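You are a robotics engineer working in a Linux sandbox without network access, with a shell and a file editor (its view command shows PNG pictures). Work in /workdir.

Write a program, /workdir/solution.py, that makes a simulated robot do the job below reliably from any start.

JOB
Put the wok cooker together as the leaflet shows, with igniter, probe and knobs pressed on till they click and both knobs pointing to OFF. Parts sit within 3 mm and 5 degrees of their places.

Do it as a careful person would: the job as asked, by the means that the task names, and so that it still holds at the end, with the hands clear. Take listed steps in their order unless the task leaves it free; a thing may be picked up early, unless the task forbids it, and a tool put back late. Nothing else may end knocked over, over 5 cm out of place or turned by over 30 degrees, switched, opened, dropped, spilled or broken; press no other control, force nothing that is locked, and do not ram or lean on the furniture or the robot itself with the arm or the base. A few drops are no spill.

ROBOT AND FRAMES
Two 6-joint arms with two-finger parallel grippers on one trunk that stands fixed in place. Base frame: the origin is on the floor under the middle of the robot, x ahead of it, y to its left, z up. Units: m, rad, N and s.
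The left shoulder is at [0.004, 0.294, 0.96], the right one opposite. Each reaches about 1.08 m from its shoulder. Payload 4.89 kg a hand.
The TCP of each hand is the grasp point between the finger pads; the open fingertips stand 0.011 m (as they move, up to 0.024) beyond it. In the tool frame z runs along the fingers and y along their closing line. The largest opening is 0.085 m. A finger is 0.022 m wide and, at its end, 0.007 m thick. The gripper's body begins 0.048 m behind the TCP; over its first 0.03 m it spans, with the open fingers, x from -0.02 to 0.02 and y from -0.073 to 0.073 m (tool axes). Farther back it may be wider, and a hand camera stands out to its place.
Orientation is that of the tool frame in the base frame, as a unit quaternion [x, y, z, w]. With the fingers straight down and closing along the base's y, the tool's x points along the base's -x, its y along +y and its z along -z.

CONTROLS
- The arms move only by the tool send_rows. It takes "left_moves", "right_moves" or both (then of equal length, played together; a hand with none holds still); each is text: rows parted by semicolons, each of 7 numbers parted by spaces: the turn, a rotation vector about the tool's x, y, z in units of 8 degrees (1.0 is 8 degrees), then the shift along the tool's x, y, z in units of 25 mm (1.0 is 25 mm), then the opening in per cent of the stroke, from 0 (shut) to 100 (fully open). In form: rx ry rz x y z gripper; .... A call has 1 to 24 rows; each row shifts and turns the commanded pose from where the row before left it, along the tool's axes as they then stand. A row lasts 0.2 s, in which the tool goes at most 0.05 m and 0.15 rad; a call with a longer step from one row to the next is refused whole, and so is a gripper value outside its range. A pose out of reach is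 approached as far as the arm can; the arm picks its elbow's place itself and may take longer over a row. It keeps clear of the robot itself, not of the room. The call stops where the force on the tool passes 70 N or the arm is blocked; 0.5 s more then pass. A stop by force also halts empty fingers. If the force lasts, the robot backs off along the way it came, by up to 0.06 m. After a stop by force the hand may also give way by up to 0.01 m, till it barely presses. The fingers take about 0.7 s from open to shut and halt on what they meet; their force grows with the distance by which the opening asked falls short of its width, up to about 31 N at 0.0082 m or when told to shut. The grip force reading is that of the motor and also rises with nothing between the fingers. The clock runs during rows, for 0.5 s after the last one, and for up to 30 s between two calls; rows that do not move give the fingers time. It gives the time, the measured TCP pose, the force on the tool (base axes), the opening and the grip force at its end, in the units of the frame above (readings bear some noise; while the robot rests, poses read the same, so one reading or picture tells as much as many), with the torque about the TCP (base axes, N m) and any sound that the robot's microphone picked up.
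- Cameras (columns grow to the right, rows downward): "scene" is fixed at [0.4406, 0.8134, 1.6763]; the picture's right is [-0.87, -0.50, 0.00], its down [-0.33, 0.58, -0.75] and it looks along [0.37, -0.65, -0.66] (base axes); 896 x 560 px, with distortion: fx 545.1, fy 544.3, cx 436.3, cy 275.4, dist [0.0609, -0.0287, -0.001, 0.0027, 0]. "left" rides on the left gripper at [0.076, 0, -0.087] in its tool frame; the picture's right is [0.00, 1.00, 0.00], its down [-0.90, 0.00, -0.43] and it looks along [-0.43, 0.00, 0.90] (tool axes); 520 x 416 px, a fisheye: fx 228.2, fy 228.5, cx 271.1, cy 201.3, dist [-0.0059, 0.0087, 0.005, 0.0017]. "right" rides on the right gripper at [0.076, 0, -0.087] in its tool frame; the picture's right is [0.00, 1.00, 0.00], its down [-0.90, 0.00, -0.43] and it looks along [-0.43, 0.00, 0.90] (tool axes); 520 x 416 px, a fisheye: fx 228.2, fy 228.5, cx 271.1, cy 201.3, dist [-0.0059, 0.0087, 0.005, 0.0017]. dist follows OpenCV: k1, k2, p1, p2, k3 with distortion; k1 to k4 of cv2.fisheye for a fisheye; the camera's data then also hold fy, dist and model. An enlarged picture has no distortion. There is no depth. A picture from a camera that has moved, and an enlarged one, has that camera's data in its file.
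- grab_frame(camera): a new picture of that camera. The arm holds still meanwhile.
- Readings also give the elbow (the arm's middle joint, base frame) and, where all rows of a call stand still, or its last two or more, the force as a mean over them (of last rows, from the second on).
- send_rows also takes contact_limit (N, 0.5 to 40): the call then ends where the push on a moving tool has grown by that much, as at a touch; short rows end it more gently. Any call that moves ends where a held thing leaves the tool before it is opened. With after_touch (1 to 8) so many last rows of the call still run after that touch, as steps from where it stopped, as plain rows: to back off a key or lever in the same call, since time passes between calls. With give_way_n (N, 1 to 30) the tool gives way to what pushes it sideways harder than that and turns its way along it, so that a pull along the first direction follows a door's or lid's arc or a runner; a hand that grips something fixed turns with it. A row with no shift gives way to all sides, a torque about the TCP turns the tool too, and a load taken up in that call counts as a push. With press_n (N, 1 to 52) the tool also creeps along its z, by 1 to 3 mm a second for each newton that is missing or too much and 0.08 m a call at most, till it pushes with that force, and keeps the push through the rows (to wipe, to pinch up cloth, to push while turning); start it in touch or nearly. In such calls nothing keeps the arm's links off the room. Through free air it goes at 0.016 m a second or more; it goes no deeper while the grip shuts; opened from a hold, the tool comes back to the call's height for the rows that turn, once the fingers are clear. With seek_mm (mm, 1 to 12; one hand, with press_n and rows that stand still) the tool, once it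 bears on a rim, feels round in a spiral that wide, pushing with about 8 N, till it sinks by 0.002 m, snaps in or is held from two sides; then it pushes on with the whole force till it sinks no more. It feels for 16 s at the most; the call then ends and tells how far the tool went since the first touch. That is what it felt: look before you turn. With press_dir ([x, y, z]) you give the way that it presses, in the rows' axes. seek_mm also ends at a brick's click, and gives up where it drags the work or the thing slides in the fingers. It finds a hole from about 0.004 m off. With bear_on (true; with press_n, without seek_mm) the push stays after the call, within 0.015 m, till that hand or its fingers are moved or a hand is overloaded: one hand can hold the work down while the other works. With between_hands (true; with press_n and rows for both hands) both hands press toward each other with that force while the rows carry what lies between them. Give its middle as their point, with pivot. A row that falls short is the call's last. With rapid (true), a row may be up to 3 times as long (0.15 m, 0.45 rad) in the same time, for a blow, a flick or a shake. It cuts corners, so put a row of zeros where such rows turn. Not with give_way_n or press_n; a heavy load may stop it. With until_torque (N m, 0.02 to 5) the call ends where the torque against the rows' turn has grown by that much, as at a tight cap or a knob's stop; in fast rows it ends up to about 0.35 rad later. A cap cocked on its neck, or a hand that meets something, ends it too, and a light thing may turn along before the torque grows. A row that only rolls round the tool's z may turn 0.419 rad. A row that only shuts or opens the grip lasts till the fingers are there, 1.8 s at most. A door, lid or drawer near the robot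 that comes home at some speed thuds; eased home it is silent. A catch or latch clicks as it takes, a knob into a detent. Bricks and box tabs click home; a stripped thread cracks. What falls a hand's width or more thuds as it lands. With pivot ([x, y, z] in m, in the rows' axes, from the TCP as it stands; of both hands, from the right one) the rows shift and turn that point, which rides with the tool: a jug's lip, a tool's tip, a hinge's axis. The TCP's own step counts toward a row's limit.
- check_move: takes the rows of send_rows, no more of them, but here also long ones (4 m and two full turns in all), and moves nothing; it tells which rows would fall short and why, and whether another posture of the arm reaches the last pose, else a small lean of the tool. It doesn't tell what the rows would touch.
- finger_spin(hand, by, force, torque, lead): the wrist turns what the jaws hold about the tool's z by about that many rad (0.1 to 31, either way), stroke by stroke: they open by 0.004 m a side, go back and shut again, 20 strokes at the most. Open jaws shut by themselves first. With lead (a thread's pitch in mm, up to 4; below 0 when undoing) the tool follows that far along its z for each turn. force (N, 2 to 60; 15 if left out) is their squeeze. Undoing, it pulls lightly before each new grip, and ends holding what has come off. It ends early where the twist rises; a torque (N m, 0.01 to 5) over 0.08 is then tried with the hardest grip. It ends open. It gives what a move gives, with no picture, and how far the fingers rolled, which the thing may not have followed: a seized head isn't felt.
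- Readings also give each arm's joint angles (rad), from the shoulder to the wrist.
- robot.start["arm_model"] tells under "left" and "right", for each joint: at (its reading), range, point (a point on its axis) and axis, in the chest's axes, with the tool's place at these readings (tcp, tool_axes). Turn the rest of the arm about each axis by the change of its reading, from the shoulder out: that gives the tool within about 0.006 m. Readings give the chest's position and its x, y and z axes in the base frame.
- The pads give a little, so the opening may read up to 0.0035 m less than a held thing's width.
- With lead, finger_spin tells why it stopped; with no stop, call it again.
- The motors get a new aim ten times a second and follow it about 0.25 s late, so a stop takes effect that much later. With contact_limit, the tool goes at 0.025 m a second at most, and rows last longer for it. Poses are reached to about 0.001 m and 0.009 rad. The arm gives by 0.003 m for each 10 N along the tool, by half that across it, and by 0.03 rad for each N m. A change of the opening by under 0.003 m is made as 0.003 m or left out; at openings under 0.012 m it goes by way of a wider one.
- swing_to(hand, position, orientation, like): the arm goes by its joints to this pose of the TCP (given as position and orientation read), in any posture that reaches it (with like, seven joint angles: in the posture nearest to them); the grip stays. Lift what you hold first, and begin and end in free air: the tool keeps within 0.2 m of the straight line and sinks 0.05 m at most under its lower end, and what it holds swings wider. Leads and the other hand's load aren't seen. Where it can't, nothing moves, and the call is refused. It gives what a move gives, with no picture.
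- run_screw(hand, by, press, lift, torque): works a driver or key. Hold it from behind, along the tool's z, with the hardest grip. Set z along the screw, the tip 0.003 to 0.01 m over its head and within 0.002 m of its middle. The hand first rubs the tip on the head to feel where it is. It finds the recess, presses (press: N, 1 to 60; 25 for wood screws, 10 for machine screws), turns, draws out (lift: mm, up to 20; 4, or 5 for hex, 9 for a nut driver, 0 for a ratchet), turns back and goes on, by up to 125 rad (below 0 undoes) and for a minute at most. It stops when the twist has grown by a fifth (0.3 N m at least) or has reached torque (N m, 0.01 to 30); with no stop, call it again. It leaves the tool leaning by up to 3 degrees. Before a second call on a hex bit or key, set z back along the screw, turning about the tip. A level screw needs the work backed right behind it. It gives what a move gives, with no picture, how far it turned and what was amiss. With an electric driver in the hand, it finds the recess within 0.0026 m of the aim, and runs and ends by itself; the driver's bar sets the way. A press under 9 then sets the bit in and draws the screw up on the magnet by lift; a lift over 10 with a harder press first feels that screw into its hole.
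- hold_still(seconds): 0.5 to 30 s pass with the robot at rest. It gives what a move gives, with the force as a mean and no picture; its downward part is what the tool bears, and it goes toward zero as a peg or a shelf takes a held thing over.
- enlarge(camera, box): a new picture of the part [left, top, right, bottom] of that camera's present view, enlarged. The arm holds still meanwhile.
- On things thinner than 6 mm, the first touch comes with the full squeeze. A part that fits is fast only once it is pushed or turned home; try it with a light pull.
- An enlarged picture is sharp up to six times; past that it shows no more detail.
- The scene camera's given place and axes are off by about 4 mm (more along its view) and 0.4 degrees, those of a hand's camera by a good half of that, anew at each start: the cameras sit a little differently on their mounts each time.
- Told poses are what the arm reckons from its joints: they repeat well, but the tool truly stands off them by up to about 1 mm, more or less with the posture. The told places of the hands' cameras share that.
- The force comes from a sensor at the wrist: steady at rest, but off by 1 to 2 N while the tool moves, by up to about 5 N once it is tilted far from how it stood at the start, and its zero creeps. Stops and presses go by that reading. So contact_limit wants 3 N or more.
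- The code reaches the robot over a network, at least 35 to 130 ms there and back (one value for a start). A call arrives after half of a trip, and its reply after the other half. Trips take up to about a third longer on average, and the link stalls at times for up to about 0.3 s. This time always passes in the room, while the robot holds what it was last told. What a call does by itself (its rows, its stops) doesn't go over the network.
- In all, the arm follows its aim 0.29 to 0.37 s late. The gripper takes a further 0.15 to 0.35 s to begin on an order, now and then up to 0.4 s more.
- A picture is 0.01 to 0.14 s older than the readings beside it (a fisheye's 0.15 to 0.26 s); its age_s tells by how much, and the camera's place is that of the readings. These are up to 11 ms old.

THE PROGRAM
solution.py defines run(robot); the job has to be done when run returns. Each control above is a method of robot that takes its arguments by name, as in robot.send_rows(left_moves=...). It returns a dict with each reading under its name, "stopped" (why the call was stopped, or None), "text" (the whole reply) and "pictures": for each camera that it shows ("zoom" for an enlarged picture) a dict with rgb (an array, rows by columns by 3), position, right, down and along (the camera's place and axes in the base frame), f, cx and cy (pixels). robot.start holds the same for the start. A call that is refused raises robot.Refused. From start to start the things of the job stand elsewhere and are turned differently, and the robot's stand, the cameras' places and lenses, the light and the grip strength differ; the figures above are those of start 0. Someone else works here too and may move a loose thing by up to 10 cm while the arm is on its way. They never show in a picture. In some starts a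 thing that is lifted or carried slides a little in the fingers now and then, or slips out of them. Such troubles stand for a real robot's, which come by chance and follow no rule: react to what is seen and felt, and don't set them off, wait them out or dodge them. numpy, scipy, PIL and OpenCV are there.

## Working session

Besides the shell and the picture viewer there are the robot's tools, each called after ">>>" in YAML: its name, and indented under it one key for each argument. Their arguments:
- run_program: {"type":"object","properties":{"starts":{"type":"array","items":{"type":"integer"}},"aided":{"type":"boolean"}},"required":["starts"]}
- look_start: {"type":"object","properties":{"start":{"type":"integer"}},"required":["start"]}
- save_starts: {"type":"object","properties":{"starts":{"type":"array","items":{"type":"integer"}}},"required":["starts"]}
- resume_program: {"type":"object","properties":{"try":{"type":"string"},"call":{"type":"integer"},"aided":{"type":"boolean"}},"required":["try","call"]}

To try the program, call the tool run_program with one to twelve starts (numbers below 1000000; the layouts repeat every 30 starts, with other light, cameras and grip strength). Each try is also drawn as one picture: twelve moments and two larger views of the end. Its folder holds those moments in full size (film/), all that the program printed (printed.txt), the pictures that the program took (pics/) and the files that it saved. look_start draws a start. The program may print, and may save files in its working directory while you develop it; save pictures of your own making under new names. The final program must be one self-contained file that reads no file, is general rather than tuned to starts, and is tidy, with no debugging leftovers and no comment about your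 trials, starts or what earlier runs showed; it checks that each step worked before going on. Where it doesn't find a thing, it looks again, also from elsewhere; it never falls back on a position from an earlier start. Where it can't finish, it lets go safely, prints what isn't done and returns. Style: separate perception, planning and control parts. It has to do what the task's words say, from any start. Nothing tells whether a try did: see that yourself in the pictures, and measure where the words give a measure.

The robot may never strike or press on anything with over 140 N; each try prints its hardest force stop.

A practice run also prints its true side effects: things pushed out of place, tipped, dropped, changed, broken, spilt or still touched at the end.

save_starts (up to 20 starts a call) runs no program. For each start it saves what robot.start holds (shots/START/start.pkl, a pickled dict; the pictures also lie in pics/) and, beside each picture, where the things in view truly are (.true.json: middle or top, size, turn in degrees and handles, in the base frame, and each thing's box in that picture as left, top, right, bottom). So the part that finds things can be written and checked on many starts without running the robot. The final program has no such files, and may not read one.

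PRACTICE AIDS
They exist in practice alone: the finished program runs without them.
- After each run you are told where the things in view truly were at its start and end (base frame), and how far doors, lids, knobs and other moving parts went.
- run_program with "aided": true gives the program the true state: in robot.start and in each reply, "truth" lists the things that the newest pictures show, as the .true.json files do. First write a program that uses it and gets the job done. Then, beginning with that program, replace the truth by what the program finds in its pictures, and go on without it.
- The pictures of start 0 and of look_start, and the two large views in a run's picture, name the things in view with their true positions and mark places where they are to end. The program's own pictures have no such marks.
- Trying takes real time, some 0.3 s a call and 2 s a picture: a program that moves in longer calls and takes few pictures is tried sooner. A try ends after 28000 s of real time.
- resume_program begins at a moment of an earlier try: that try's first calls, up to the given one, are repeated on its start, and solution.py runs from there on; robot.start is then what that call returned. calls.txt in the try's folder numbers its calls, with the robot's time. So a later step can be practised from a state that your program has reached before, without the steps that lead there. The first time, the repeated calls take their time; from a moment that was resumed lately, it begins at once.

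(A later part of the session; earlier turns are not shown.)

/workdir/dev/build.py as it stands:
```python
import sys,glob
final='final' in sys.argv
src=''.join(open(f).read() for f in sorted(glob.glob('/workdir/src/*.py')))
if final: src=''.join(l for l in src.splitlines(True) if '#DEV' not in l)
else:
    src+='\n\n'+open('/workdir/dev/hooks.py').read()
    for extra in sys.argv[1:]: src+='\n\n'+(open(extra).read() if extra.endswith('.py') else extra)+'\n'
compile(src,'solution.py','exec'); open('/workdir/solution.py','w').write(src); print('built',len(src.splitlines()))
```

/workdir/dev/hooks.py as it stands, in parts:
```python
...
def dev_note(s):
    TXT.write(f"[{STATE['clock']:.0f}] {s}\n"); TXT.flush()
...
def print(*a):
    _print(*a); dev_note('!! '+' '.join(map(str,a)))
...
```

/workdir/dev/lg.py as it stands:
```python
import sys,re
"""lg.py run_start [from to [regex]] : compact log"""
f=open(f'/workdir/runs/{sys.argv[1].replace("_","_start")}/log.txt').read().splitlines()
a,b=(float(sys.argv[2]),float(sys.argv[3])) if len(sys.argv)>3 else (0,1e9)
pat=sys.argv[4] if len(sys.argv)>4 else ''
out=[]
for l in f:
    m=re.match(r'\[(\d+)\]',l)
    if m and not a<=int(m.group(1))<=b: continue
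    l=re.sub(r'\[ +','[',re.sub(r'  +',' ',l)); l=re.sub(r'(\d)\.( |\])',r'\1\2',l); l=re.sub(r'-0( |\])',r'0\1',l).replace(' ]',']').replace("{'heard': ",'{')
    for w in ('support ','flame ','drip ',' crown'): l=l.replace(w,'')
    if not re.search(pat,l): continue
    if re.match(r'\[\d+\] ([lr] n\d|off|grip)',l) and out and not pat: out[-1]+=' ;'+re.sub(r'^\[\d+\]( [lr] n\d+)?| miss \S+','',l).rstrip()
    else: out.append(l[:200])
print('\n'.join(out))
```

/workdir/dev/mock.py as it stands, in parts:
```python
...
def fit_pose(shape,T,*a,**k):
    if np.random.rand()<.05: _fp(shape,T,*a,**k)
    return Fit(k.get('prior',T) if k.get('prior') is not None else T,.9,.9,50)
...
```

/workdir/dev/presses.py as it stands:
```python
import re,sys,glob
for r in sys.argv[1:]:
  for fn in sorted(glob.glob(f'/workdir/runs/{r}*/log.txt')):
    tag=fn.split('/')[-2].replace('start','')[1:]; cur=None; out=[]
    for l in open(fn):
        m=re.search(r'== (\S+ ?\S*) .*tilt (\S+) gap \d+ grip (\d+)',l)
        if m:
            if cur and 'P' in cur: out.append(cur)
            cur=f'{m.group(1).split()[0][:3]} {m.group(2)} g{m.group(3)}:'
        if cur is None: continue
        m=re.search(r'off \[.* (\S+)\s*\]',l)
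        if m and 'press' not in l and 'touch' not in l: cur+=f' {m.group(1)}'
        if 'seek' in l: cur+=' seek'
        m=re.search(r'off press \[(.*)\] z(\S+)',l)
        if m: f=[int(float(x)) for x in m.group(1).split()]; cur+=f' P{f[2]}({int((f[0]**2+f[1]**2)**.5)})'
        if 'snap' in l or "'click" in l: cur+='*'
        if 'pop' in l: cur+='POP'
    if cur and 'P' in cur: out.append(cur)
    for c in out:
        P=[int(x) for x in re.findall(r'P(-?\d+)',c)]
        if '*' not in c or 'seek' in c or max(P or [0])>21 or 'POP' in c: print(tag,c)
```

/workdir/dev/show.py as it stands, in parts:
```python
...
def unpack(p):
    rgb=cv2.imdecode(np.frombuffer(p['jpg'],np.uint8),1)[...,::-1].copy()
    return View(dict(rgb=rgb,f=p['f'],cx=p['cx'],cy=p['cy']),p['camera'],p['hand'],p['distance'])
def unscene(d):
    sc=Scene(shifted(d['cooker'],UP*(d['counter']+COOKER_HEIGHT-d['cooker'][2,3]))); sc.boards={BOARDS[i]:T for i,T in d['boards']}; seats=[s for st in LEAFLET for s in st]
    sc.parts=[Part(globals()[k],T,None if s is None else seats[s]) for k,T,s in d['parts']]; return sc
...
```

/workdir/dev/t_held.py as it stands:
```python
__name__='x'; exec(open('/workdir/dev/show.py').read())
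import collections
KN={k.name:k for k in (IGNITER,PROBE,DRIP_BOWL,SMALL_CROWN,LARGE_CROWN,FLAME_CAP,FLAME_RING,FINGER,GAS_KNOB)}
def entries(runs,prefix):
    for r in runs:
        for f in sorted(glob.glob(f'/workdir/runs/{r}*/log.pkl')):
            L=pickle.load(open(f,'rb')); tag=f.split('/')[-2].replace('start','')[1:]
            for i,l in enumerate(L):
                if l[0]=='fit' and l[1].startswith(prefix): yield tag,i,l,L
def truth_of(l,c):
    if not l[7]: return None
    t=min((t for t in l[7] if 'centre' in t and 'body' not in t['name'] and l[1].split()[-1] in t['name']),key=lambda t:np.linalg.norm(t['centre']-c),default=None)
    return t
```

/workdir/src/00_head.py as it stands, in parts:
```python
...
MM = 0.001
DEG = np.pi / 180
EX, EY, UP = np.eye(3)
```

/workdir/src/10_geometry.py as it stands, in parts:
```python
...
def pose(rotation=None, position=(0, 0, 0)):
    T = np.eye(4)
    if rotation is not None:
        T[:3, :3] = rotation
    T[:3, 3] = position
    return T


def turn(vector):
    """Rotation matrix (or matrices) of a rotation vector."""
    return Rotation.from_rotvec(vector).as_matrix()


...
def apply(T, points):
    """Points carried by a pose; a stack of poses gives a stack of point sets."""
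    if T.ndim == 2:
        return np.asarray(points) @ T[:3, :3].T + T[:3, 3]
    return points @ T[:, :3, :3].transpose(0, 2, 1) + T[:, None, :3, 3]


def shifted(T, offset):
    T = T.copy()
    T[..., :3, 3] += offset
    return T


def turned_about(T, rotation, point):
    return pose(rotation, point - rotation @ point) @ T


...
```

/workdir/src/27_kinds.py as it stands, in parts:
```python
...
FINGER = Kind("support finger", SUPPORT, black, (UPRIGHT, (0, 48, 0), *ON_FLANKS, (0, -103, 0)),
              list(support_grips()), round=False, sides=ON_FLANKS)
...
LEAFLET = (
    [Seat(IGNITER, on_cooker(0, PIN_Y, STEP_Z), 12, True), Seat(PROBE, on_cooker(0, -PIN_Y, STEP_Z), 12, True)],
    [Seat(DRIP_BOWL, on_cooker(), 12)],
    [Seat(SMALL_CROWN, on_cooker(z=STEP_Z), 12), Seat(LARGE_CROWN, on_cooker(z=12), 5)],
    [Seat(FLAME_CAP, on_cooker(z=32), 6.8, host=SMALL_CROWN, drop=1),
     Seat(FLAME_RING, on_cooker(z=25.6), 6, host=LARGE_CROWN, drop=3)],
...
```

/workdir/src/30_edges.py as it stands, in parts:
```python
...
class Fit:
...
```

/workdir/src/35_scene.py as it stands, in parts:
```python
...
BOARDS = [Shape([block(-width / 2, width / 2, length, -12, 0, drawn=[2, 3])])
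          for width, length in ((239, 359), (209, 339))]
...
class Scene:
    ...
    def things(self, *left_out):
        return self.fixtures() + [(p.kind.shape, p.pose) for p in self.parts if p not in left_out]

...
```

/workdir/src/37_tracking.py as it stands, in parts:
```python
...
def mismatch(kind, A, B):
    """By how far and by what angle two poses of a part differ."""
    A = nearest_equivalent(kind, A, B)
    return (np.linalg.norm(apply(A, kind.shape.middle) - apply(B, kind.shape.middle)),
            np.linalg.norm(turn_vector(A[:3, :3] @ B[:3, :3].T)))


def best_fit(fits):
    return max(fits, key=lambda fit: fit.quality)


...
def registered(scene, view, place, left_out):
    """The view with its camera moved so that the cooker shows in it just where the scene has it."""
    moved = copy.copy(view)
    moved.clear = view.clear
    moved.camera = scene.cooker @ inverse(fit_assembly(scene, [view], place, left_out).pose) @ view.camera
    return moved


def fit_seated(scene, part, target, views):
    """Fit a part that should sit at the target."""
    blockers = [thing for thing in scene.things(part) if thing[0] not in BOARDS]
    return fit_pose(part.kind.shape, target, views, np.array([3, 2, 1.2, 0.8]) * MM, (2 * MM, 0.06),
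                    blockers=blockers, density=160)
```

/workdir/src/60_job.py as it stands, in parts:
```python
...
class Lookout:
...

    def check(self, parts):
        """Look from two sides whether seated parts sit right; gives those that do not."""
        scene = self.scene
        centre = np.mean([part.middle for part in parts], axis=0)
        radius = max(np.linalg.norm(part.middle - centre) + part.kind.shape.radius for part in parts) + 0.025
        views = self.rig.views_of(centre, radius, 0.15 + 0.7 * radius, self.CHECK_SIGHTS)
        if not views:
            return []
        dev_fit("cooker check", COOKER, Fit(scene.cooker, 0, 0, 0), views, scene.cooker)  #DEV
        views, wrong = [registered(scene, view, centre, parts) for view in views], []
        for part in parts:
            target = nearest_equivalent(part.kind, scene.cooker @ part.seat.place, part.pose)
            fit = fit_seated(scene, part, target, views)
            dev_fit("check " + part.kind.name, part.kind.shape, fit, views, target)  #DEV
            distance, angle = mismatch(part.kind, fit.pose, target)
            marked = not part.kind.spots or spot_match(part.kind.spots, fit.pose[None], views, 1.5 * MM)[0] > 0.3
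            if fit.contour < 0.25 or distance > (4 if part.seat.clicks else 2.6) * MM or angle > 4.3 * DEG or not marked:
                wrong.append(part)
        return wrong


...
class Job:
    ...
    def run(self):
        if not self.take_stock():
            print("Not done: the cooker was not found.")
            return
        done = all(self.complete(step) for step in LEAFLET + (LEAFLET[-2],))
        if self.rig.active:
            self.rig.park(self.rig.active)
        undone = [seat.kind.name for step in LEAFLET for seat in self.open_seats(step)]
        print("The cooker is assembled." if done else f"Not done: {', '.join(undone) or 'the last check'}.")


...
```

```bash
cd /workdir; python3 - <<'E'
s=open('src/37_tracking.py').read()
old=s[s.index("def fit_seated"):]
new='''def fit_seated(scene, part, target, views):
    """Fit a part that should sit at the target, but may ride up on one side."""
    shape, blockers = part.kind.shape, [thing for thing in scene.things(part) if thing[0] not in BOARDS]

    def fit_from(T):
        return fit_pose(shape, T, views, np.array([3, 2, 1.2, 0.8]) * MM, (2 * MM, 0.06), blockers=blockers, density=160)

    sides = turn(np.outer(np.arange(8), UP) * 45 * DEG) @ EX
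    rivals = [shifted(turned_about(target, turn(np.cross(side, UP) * rise / shape.radius), apply(target, shape.middle)),
                      rise * UP + side * shift * MM) for side in sides for rise, shift in ((3 * MM, -3), (3 * MM, 3))]
    home, astray = fit_from(target), best_fit(map(fit_from, rivals))
    return astray if astray.quality > 1.1 * home.quality + 0.03 else home


'''
open('src/37_tracking.py','w').write(s.replace(old,new))
E
cat > dev/t_ck2.py <<'E'
exec(open('/workdir/dev/t_held.py').read())
import sys
n=0;t0=time.time();last=None
for tag,i,l,L in entries(sys.argv[1:],'check'):
    kind=KN[l[1][6:]]; sc=unscene(l[6]); target=l[4]
    part=min((p for p in sc.parts if p.kind is kind and p.seat),key=lambda p:np.linalg.norm(p.pose[:3,3]-target[:3,3]))
    step=[st for st in LEAFLET if part.seat in st][0]; parts=[p for p in sc.parts if p.seat in step]
    if l[5][0] is not last:
        centre=np.mean([p.middle for p in parts],0); views=[registered(sc,unpack(p),centre,parts) for p in l[5]]; last=l[5][0]
    f=fit_seated(sc,part,target,views); d,a=mismatch(kind,f.pose,target); d0,a0=mismatch(kind,f.pose,l[3]); n+=1
    if d0>.6*MM or a0>1*DEG or d>2*MM: print(tag,i,kind.name,'d %.1f a %.1f q %.2f'%(d*1000,a/DEG,f.quality),'was d %.1f'%(mismatch(kind,l[3],target)[0]*1000),flush=True)
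print(n,(time.time()-t0)/n)
E
export OMP_NUM_THREADS=1; (python3 dev/t_ck2.py 012 013 014_start1 > /tmp/a.txt &  python3 dev/t_ck2.py 014_start2 014_start6 015 010 > /tmp/b.txt; wait); cat /tmp/a.txt /tmp/b.txt
```

```text
13_3 256 knob d 2.8 a 0.7 q 1.25 was d 2.8
14_18 288 support finger d 2.5 a 0.6 q 1.21 was d 2.5
14_18 335 support finger d 2.4 a 0.6 q 1.30 was d 0.9
260 0.8306460894071139
15_25 156 flame ring d 4.8 a 3.3 q 1.44 was d 1.1
221 0.8396082776703986
```

```bash
cd /workdir; python3 - <<'E'
s=open('src/60_job.py').read()
def rep(a,b,n=1):
    global s
    assert s.count(a)==n,(a,s.count(a)); s=s.replace(a,b)
rep('''    def check(self, parts):
        """Look from two sides whether seated parts sit right; gives those that do not."""
''','''    def check(self, parts):
        """Gives those of some seated parts that do not sit right, at a first look and at a closer one."""
        return [part for part in self.astray(parts, self.CHECK_SIGHTS) if self.astray([part], self.CLOSE_SIGHTS)]

    def astray(self, parts, sights):
        """Those of some seated parts that views from several sides show off their places."""
''')
rep("0.15 + 0.7 * radius, self.CHECK_SIGHTS)","0.15 + 0.7 * radius, sights)")
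rep("for step in LEAFLET + (LEAFLET[-2],))","for step in LEAFLET + LEAFLET[-3:-1])")
open('src/60_job.py','w').write(s)
E
cat > dev/inject.py <<'E'
_fit_held=fit_held; _seen={}; _rng=np.random.default_rng(int(time.time()*1000)%100000+os.getpid())
def fit_held(kind,held,view):
    f=_fit_held(kind,held,view); _seen[kind]=_seen.get(kind,0)+1
    if _seen[kind] in ((1,3) if kind is FINGER else (1,)):
        d=turn(UP*_rng.uniform(0,6.3))@EX*_rng.uniform(3,6)*MM; dev_note(f'inject {(d*1000).round(1)}')
        f=Fit(shifted(f.pose,d),f.support,f.contour,f.count)
    return f
E
python3 dev/build.py dev/inject.py; python3 dev/mock.py 1
```

```text
built 2412
The cooker is assembled.
clock 401 real 6 cpu 7
```

>>> run_program:
  starts: [25,2,16,23]
  aided: true

```text
start 25: the program ran to its end; ended at 802 s after 389 calls; force stops 0; side effects: none; picture: runs/016_start25/film.png
truly, at the start (base frame, m): wok cooker body middle [0.815, 0.085, 0.945], turned -90.0 degrees; drip bowl middle [0.775, 0.483, 0.92], turned 13.0 degrees; large grey crown middle [0.775, 0.307, 0.922], turned -90.0 degrees; small brass crown middle [0.61, 0.5, 0.923], turned -165.0 degrees; black flame ring middle [0.78, -0.147, 0.918], turned -10.0 degrees; black flame cap middle [0.65, -0.294, 0.92], turned -148.0 degrees; wok support finger middle [0.784, -0.382, 0.944], turned -105.0 degrees; wok support finger middle [0.71, -0.408, 0.944], turned 112.0 degrees; wok support finger middle [0.865, -0.256, 0.922], turned 170.0 degrees; wok support finger middle [0.742, -0.279, 0.944], turned 77.0 degrees; white igniter middle [0.611, 0.383, 0.919], turned -32.0 degrees; copper flame probe middle [0.61, 0.266, 0.919], turned -124.0 degrees; black gas knob middle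 [0.616, -0.075, 0.924], turned -168.0 degrees; black gas knob middle [0.628, -0.162, 0.924], turned -90.0 degrees; small drying board middle [0.705, -0.235, 0.906], turned -90.0 degrees; large drying board middle [0.726, 0.412, 0.906], turned -90.0 degrees
truly, at the end (base frame, m): wok cooker body middle [0.815, 0.085, 0.945], turned -90.0 degrees; drip bowl middle [0.831, 0.085, 0.97], turned -16.0 degrees; large grey crown middle [0.83, 0.084, 0.984], turned -152.0 degrees; small brass crown middle [0.83, 0.085, 0.99], turned 124.0 degrees; black flame ring middle [0.83, 0.083, 0.994], turned -32.0 degrees; black flame cap middle [0.83, 0.085, 1.002], turned -162.0 degrees; wok support finger middle [0.765, 0.018, 0.994], turned -135.0 degrees; wok support finger middle [0.897, 0.019, 0.994], turned -44.0 degrees; wok support finger middle [0.765, 0.151, 0.994], turned 135.0 degrees; wok support finger middle [0.898, 0.152, 0.994], turned 45.0 degrees; white igniter middle [0.831, 0.113, 0.993], turned -94.0 degrees; copper flame probe middle [0.831, 0.056, 0.993], turned 153.0 degrees; black gas knob middle [0.679, 0.125, 0.974], turned -90.0 degrees; black gas knob middle [0.679, 0.045, 0.974], turned -90.0 degrees
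truly, parts that move: left pan cupboard door turns from 0 (shut) to 94 (open) degrees: 0 at the start, 0 to 0 on the way, 0 at the end; top drawer unit drawer slides from 0 (shut) to 475 (open) mm: 0 at the start, 0 to 0 on the way, 0 at the end; right pan cupboard door turns from 0 (shut) to 94 (open) degrees: 0 at the start, 0 to 0 on the way, 0 at the end
Trouble: the flame probe did not click.
Trouble: the igniter is not as it was seen.
The flame ring does not sit right.
The cooker is assembled.
clock 802 real 919 cpu 68

start 2: the program ran to its end; ended at 648 s after 296 calls; force stops 0; side effects: none; picture: runs/016_start2/film.png
truly, at the start (base frame, m): wok cooker body middle [0.715, 0.035, 0.945], turned -90.0 degrees; drip bowl middle [0.717, 0.468, 0.92], turned 45.0 degrees; large grey crown middle [0.662, 0.259, 0.922], turned -94.0 degrees; small brass crown middle [0.563, 0.226, 0.923], turned -88.0 degrees; black flame ring middle [0.703, -0.216, 0.918], turned 35.0 degrees; black flame cap middle [0.533, -0.282, 0.92], turned -90.0 degrees; wok support finger middle [0.708, -0.45, 0.944], turned 180.0 degrees; wok support finger middle [0.613, -0.385, 0.944], turned -74.0 degrees; wok support finger middle [0.562, -0.409, 0.944], turned -89.0 degrees; wok support finger middle [0.524, -0.388, 0.944], turned -90.0 degrees; white igniter middle [0.487, 0.195, 0.907], turned -18.0 degrees; copper flame probe middle [0.515, 0.274, 0.919], turned -167.0 degrees; black gas knob middle [0.511, -0.136, 0.924], turned -106.0 degrees; black gas knob middle [0.528, -0.212, 0.924], turned -90.0 degrees; small drying board middle [0.605, -0.285, 0.906], turned -90.0 degrees; large drying board middle [0.633, 0.364, 0.906], turned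 -88.0 degrees
truly, at the end (base frame, m): wok cooker body middle [0.715, 0.035, 0.945], turned -90.0 degrees; drip bowl middle [0.731, 0.036, 0.97], turned 18.0 degrees; large grey crown middle [0.732, 0.034, 0.984], turned -112.0 degrees; small brass crown middle [0.732, 0.035, 0.99], turned -85.0 degrees; black flame ring middle [0.732, 0.035, 0.994], turned 76.0 degrees; black flame cap middle [0.732, 0.035, 1.002], turned -24.0 degrees; wok support finger middle [0.797, 0.102, 0.994], turned 45.0 degrees; wok support finger middle [0.664, -0.031, 0.994], turned -135.0 degrees; wok support finger middle [0.664, 0.102, 0.994], turned 135.0 degrees; wok support finger middle [0.798, -0.031, 0.994], turned -45.0 degrees; white igniter middle [0.731, 0.064, 0.993], turned 16.0 degrees; copper flame probe middle [0.731, 0.007, 0.993], turned -68.0 degrees; black gas knob middle [0.579, 0.075, 0.974], turned -90.0 degrees; black gas knob middle [0.579, -0.005, 0.974], turned -90.0 degrees; large drying board middle [0.633, 0.364, 0.906], turned -88.0 degrees; small drying board middle [0.605, -0.285, 0.906], turned -90.0 degrees
truly, parts that move: left pan cupboard door turns from 0 (shut) to 94 (open) degrees: 0 at the start, 0 to 0 on the way, 0 at the end; top drawer unit drawer slides from 0 (shut) to 475 (open) mm: 0 at the start, 0 to 0 on the way, 0 at the end; right pan cupboard door turns from 0 (shut) to 94 (open) degrees: 0 at the start, 0 to 0 on the way, 0 at the end
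The flame ring does not sit right.
The cooker is assembled.
clock 648 real 781 cpu 54

start 16: the program ran to its end; ended at 670 s after 349 calls; force stops 0; side effects: none; picture: runs/016_start16/film.png
truly, at the start (base frame, m): wok cooker body middle [0.765, 0.085, 0.945], turned -90.0 degrees; drip bowl middle [0.728, 0.487, 0.92], turned 85.0 degrees; large grey crown middle [0.73, 0.304, 0.922], turned -91.0 degrees; small brass crown middle [0.564, 0.326, 0.923], turned -54.0 degrees; black flame ring middle [0.714, -0.122, 0.918], turned -98.0 degrees; black flame cap middle [0.666, -0.252, 0.92], turned 71.0 degrees; wok support finger middle [0.72, -0.387, 0.944], turned -93.0 degrees; wok support finger middle [0.751, -0.292, 0.944], turned 164.0 degrees; wok support finger middle [0.579, -0.286, 0.944], turned -37.0 degrees; wok support finger middle [0.584, -0.386, 0.944], turned -101.0 degrees; white igniter middle [0.535, 0.499, 0.907], turned 31.0 degrees; copper flame probe middle [0.646, 0.354, 0.919], turned -64.0 degrees; black gas knob middle [0.556, -0.076, 0.924], turned -62.0 degrees; black gas knob middle [0.541, -0.161, 0.921], turned 131.0 degrees; small drying board middle [0.655, -0.235, 0.906], turned -90.0 degrees
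truly, at the end (base frame, m): wok cooker body middle [0.765, 0.085, 0.945], turned -90.0 degrees; drip bowl middle [0.781, 0.086, 0.97], turned 59.0 degrees; large grey crown middle [0.781, 0.084, 0.984], turned -100.0 degrees; small brass crown middle [0.78, 0.084, 0.99], turned -102.0 degrees; black flame ring middle [0.782, 0.083, 0.994], turned -96.0 degrees; black flame cap middle [0.78, 0.084, 1.002], turned 106.0 degrees; wok support finger middle [0.714, 0.019, 0.994], turned -135.0 degrees; wok support finger middle [0.715, 0.151, 0.994], turned 135.0 degrees; wok support finger middle [0.848, 0.151, 0.994], turned 45.0 degrees; wok support finger middle [0.847, 0.018, 0.994], turned -45.0 degrees; white igniter middle [0.781, 0.113, 0.993], turned -131.0 degrees; copper flame probe middle [0.781, 0.056, 0.993], turned -66.0 degrees; black gas knob middle [0.629, 0.045, 0.974], turned -90.0 degrees; black gas knob middle [0.629, 0.125, 0.974], turned -91.0 degrees; large drying board middle [0.684, 0.41, 0.906], turned -91.0 degrees
truly, parts that move: left pan cupboard door turns from 0 (shut) to 94 (open) degrees: 0 at the start, 0 to 0 on the way, 0 at the end; right pan cupboard door turns from 0 (shut) to 94 (open) degrees: 0 at the start, 0 to 0 on the way, 0 at the end; top drawer unit drawer slides from 0 (shut) to 475 (open) mm: 0 at the start, 0 to 0 on the way, 0 at the end
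Trouble: the flame probe did not click.
Trouble: the igniter did not click.
The cooker is assembled.
clock 670 real 797 cpu 58

start 23: the program ran to its end; ended at 736 s after 347 calls; force stops 0; side effects: none; picture: runs/016_start23/film.png
truly, at the start (base frame, m): wok cooker body middle [0.829, 0.083, 0.945], turned -90.0 degrees; drip bowl middle [0.808, 0.502, 0.92], turned 172.0 degrees; large grey crown middle [0.823, 0.307, 0.922], turned -92.0 degrees; small brass crown middle [0.722, 0.246, 0.923], turned 87.0 degrees; black flame ring middle [0.833, -0.17, 0.918], turned -170.0 degrees; black flame cap middle [0.683, -0.232, 0.92], turned -90.0 degrees; wok support finger middle [0.834, -0.315, 0.944], turned -118.0 degrees; wok support finger middle [0.782, -0.338, 0.944], turned -90.0 degrees; wok support finger middle [0.728, -0.338, 0.944], turned -90.0 degrees; wok support finger middle [0.674, -0.338, 0.944], turned -90.0 degrees; white igniter middle [0.733, 0.369, 0.919], turned 151.0 degrees; copper flame probe middle [0.682, 0.49, 0.919], turned -126.0 degrees; black gas knob middle [0.681, -0.104, 0.924], turned 72.0 degrees; black gas knob middle [0.656, -0.172, 0.924], turned 45.0 degrees
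truly, at the end (base frame, m): wok cooker body middle [0.829, 0.083, 0.945], turned -90.0 degrees; drip bowl middle [0.845, 0.082, 0.97], turned 145.0 degrees; large grey crown middle [0.845, 0.082, 0.984], turned -129.0 degrees; small brass crown middle [0.845, 0.082, 0.99], turned 93.0 degrees; black flame ring middle [0.845, 0.082, 0.994], turned -174.0 degrees; black flame cap middle [0.845, 0.082, 1.002], turned -103.0 degrees; wok support finger middle [0.779, 0.017, 0.994], turned -135.0 degrees; wok support finger middle [0.779, 0.149, 0.994], turned 135.0 degrees; wok support finger middle [0.912, 0.15, 0.994], turned 45.0 degrees; wok support finger middle [0.912, 0.017, 0.994], turned -45.0 degrees; white igniter middle [0.845, 0.112, 0.993], turned 164.0 degrees; copper flame probe middle [0.845, 0.055, 0.993], turned -180.0 degrees; black gas knob middle [0.693, 0.123, 0.974], turned -91.0 degrees; black gas knob middle [0.693, 0.043, 0.974], turned -90.0 degrees
truly, parts that move: top drawer unit drawer slides from 0 (shut) to 475 (open) mm: 0 at the start, 0 to 0 on the way, 0 at the end; right pan cupboard door turns from 0 (shut) to 94 (open) degrees: 0 at the start, 0 to 0 on the way, 0 at the end
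Trouble: the flame probe did not click.
The flame ring does not sit right.
Trouble: the fingers met something at the flame ring.
The cooker is assembled.
clock 736 real 857 cpu 62
```

```bash
cd /workdir; python3 dev/build.py; python3 dev/presses.py 016; python3 dev/lg.py 016_16 60 230 | grep -v check | cut -c1-300; python3 dev/lg.py 016_23 0 1000 'ring|!!' | cut -c1-200
```

```text
built 2402
16_16 fla 45/45 g15: 11.9 seek 0. P8(1) P9(2) P12(0) P15(0) P18(1) P20(1) P23(1) P25(1) P28(1)
16_16 ign 45/45 g14: 12.8 seek 0.9 P6(1) P9(2) P13(1) P17(2) P21(2) P23(2) P27(1) P31(0) P33(3)
16_16 kno 1/0 g0: 14.3 seek 1.5 P9(1) P11(2) P15(2) P18(2)* P20(1)
16_2 fla 45/45 g14: 12.4 seek 3.2 P7(1) P11(1)* P7(0)
16_2 ign 45/45 g14: 14.2 seek 4.2 P6(0) P9(0) P13(1) P14(1) P15(1) P18(1) P22(1)* P23(2)
16_2 kno 2/0 g0: 14. seek 1.2 P8(2) P12(2) P14(0)* P16(0)
16_23 fla 45/45 g15: 11.9 seek 5.3 P6(0) P10(1) P13(1) P16(1) P17(2) P20(1) P23(1) P25(2) P27(0)
16_23 ign 35/55 g13: 10.6 seek 0.9 P7(0) P9(0) P12(2)* P14(1)
16_23 kno 0/0 g0: 13.4 seek 0.7 P7(1) P11(1) P13(1) P16(2)* P19(2)
16_25 fla 45/45 g15: 11.2 seek 1.1 P4(3) P6(4) P10(2) P12(1) P14(2) P17(2) P20(2) P23(1) P24(2)
16_25 ign 55/35 g17: 10.4 seek 0.9 P8(0) P12(0) P13(0)* P16(2)
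16_25 kno 0/0 g0: 13.4 seek 0.5 P9(0) P13(1) P14(1) P18(1)* P20(2)
[66] #23 inspect: probe 1.36 [0.646 0.355 0.918] t90
[74] #27 inspect: igniter 1.30 [0.534 0.499 0.907] t90
[74] == probe left cost 1.3 tilt 45/45 gap 7 grip 15
[79] #29 pick probe: c0.46 s0.40 n142 mv[-0.7 -1.4 -0.2] tn[0.1 0 0.2] | [1.2 0.8 1.1] t90 ; grip 14.0 reads 14.1
[92] inject [1.7 5.3 0]
[92] #35 held probe: c0.77 s0.72 n88 mv[1.6 5.3 0.1] tn[-0.1 -0.1 0.1] | [-2.8 -5.8 -0.1] t0
[92] #36 assembly: c0.61 s0.63 n825 mv[0.7 0.5 1.3] tn[0 0.2 0] | [0.7 -0.1 0.1] t0 ; 9 F[1 0 0] w14.1 touch ; off [-0.3 0.2 11.9] ; seek F[2 0 0] w14.1 sank ; off [-0.8 -3.8 0] ; F[2 1 7] w14.1 ; off press [1 0 8] z3.4 ; F[0 0 9] w14.1 ; off press [-2 -1 9] z3.4 ; F[2 1 12] w14.1 ; off press [0 0 1
[114] !! Trouble: the probe did not click.
[123] #55 inspect: probe 1.58 [0.778 0.021 0.97] t126
[123] == igniter left cost 2.4 tilt 45/45 gap 7 grip 14
[132] #58 pick igniter: c0.43 s0.39 n142 mv[-0.4 -0.3 0] tn[-0.1 -0.1 -0.1] | [1.2 0.8 -0.1] t90 ; grip 14.0 reads 13.7
[145] inject [4.2 -2.2 0]
[145] #64 held igniter: c0.61 s0.53 n93 mv[4 -2.7 0.1] tn[0 0.6 0.2] | [-3.2 2.6 0.7] t1
[145] #65 assembly: c0.55 s0.61 n602 mv[-0.8 -0.4 0.7] tn[-0.1 0 0] | [2.2 0.9 0.7] t0 ; 9 F[0 0 0] w13.7 touch ; off [-0.1 -0.1 12.8] ; seek F[1 1 -1] w13.7 sank ; off [-3.6 2.1 0.9] ; F[0 2 5] w13.7 ; off press [0 1 6] z3.1 ; F[-2 3 8] w13.7 ; off press [-2 2 9] z3.0 ; F[-1 1 12] w13.7 ; off press
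[167] !! Trouble: the igniter did not click.
[175] #84 inspect: igniter 1.02 [0.772 0.117 0.993] t0
[175] == igniter left cost 0.2 tilt 15/15 gap 7 grip 21
[180] #86 pick igniter: c0.66 s0.46 n142 mv[1.2 -0.5 -0.2] tn[-0.1 -0.1 0.3] | [0.1 0.8 0.3] t0 ; grip 14.0 reads 13.7
[190] #92 held igniter: c0.83 s0.61 n79 mv[0 0.4 0] tn[-0.1 0.2 0.1] | [0.1 1 0.7] t1
[190] #93 assembly: c0.58 s0.62 n643 mv[0.5 -0.5 0.8] tn[0.1 0 0] | [0.9 0.9 0.6] t0 ; 9 F[0 0 1] w13.7 touch ; off [0.5 0.7 1.9] ; off [0.5 0.7 1.9] ; F[0 0 7] w13.7 ; off press [0 0 7] z4.2 ; F[-1 0 9] w13.7 ; off press [-1 0 9] z4.2 ; F[-1 0 13] w13.7 ; off press [-1 0 13] z4.1 ; F[-2 0 15] w13.7
[203] == probe >> left cost 3.7 tilt 6/30 gap 7 grip 3
[207] #104 pick probe: c0.73 s0.65 n121 mv[-0.3 -0.3 0.1] tn[0 0 0.1] | [0.2 1.5 1] t125 ; grip 14.0 reads 13.7
[219] #110 held probe: c0.83 s0.77 n67 mv[-0.4 0 -0.4] tn[0 -0.1 -0.1] | [-0.8 -0.1 0.1] t90 ; 4 F[2 0 0] w13.7 touch
[28] #9 right: knob 1.59 [0.681 -0.103 0.925] t0 | finger 1.53 [0.675 -0.337 0.945] t0 | cap 1.53 [0.683 -0.231 0.92] t0 | knob 1.58 [0.656 -0.171 0.924] t0 | finger 1.48 [0.728 -0.337 0.945] t0 | fin
[113] !! Trouble: the probe did not click.
[332] == ring right cost 0.3 tilt 24/24 gap 7 grip 8
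[340] #161 pick ring: c0.63 s0.56 n329 mv[0.3 -0.8 0.6] tn[0 -0.4 0] | [-0.7 -0.6 -1.1] t0
[351] #167 held ring: c0.78 s0.65 n249 mv[-7 -4.8 -2.7] tn[0.5 4.2 0.1] | [2.6 1.7 -0.5] t5
[368] #177 check ring: c0.62 s0.63 n771 mv[1.5 1.8 3.8] tn[-2.5 2.1 0] | [-1.3 -1 0] t3
[379] #182 check ring: c0.64 s0.64 n1135 mv[1.3 1.6 3.4] tn[-2.4 1.7 -0.1] | [-1.1 -0.9 0.4] t3
[379] !! The ring does not sit right.
[388] #186 inspect: ring 0.00 [0.846 0.085 0.998] t3
[388] == ring left cost 0.1 tilt 3/0 gap 7 grip 0
[401] #189 pick ring: c0.48 s0.43 n306 mv[0.3 0.2 -1.5] tn[0.2 0.4 -4.8] | [0.3 -0.8 0.5] t3
[415] #196 inspect: ring 0.00 [0.847 0.084 0.996] t3
[415] !! Trouble: the fingers met something at the ring.
[415] == ring right cost 0.3 tilt 21/24 gap 7 grip 8
[428] #199 pick ring: c0.48 s0.43 n327 mv[0.8 1 1.8] tn[0.1 -0.2 1.3] | [-0.5 -1.3 -0.7] t3
[438] #205 held ring: c0.70 s0.58 n267 mv[-5.2 -1.4 -12.3] tn[9.8 7.2 4.8] | [-0.2 -0.5 -1.5] t12
[456] #215 check ring: c0.57 s0.59 n771 mv[-0.8 -0.2 0.7] tn[-0.1 0.1 0] | [-1 -1.1 0.1] t0
[721] #345 check ring: c0.55 s0.59 n711 mv[-1 -0.3 0.7] tn[0.1 -0.1 0] | [-0.8 -0.9 0.1] t0
[736] !! The cooker is assembled.
```

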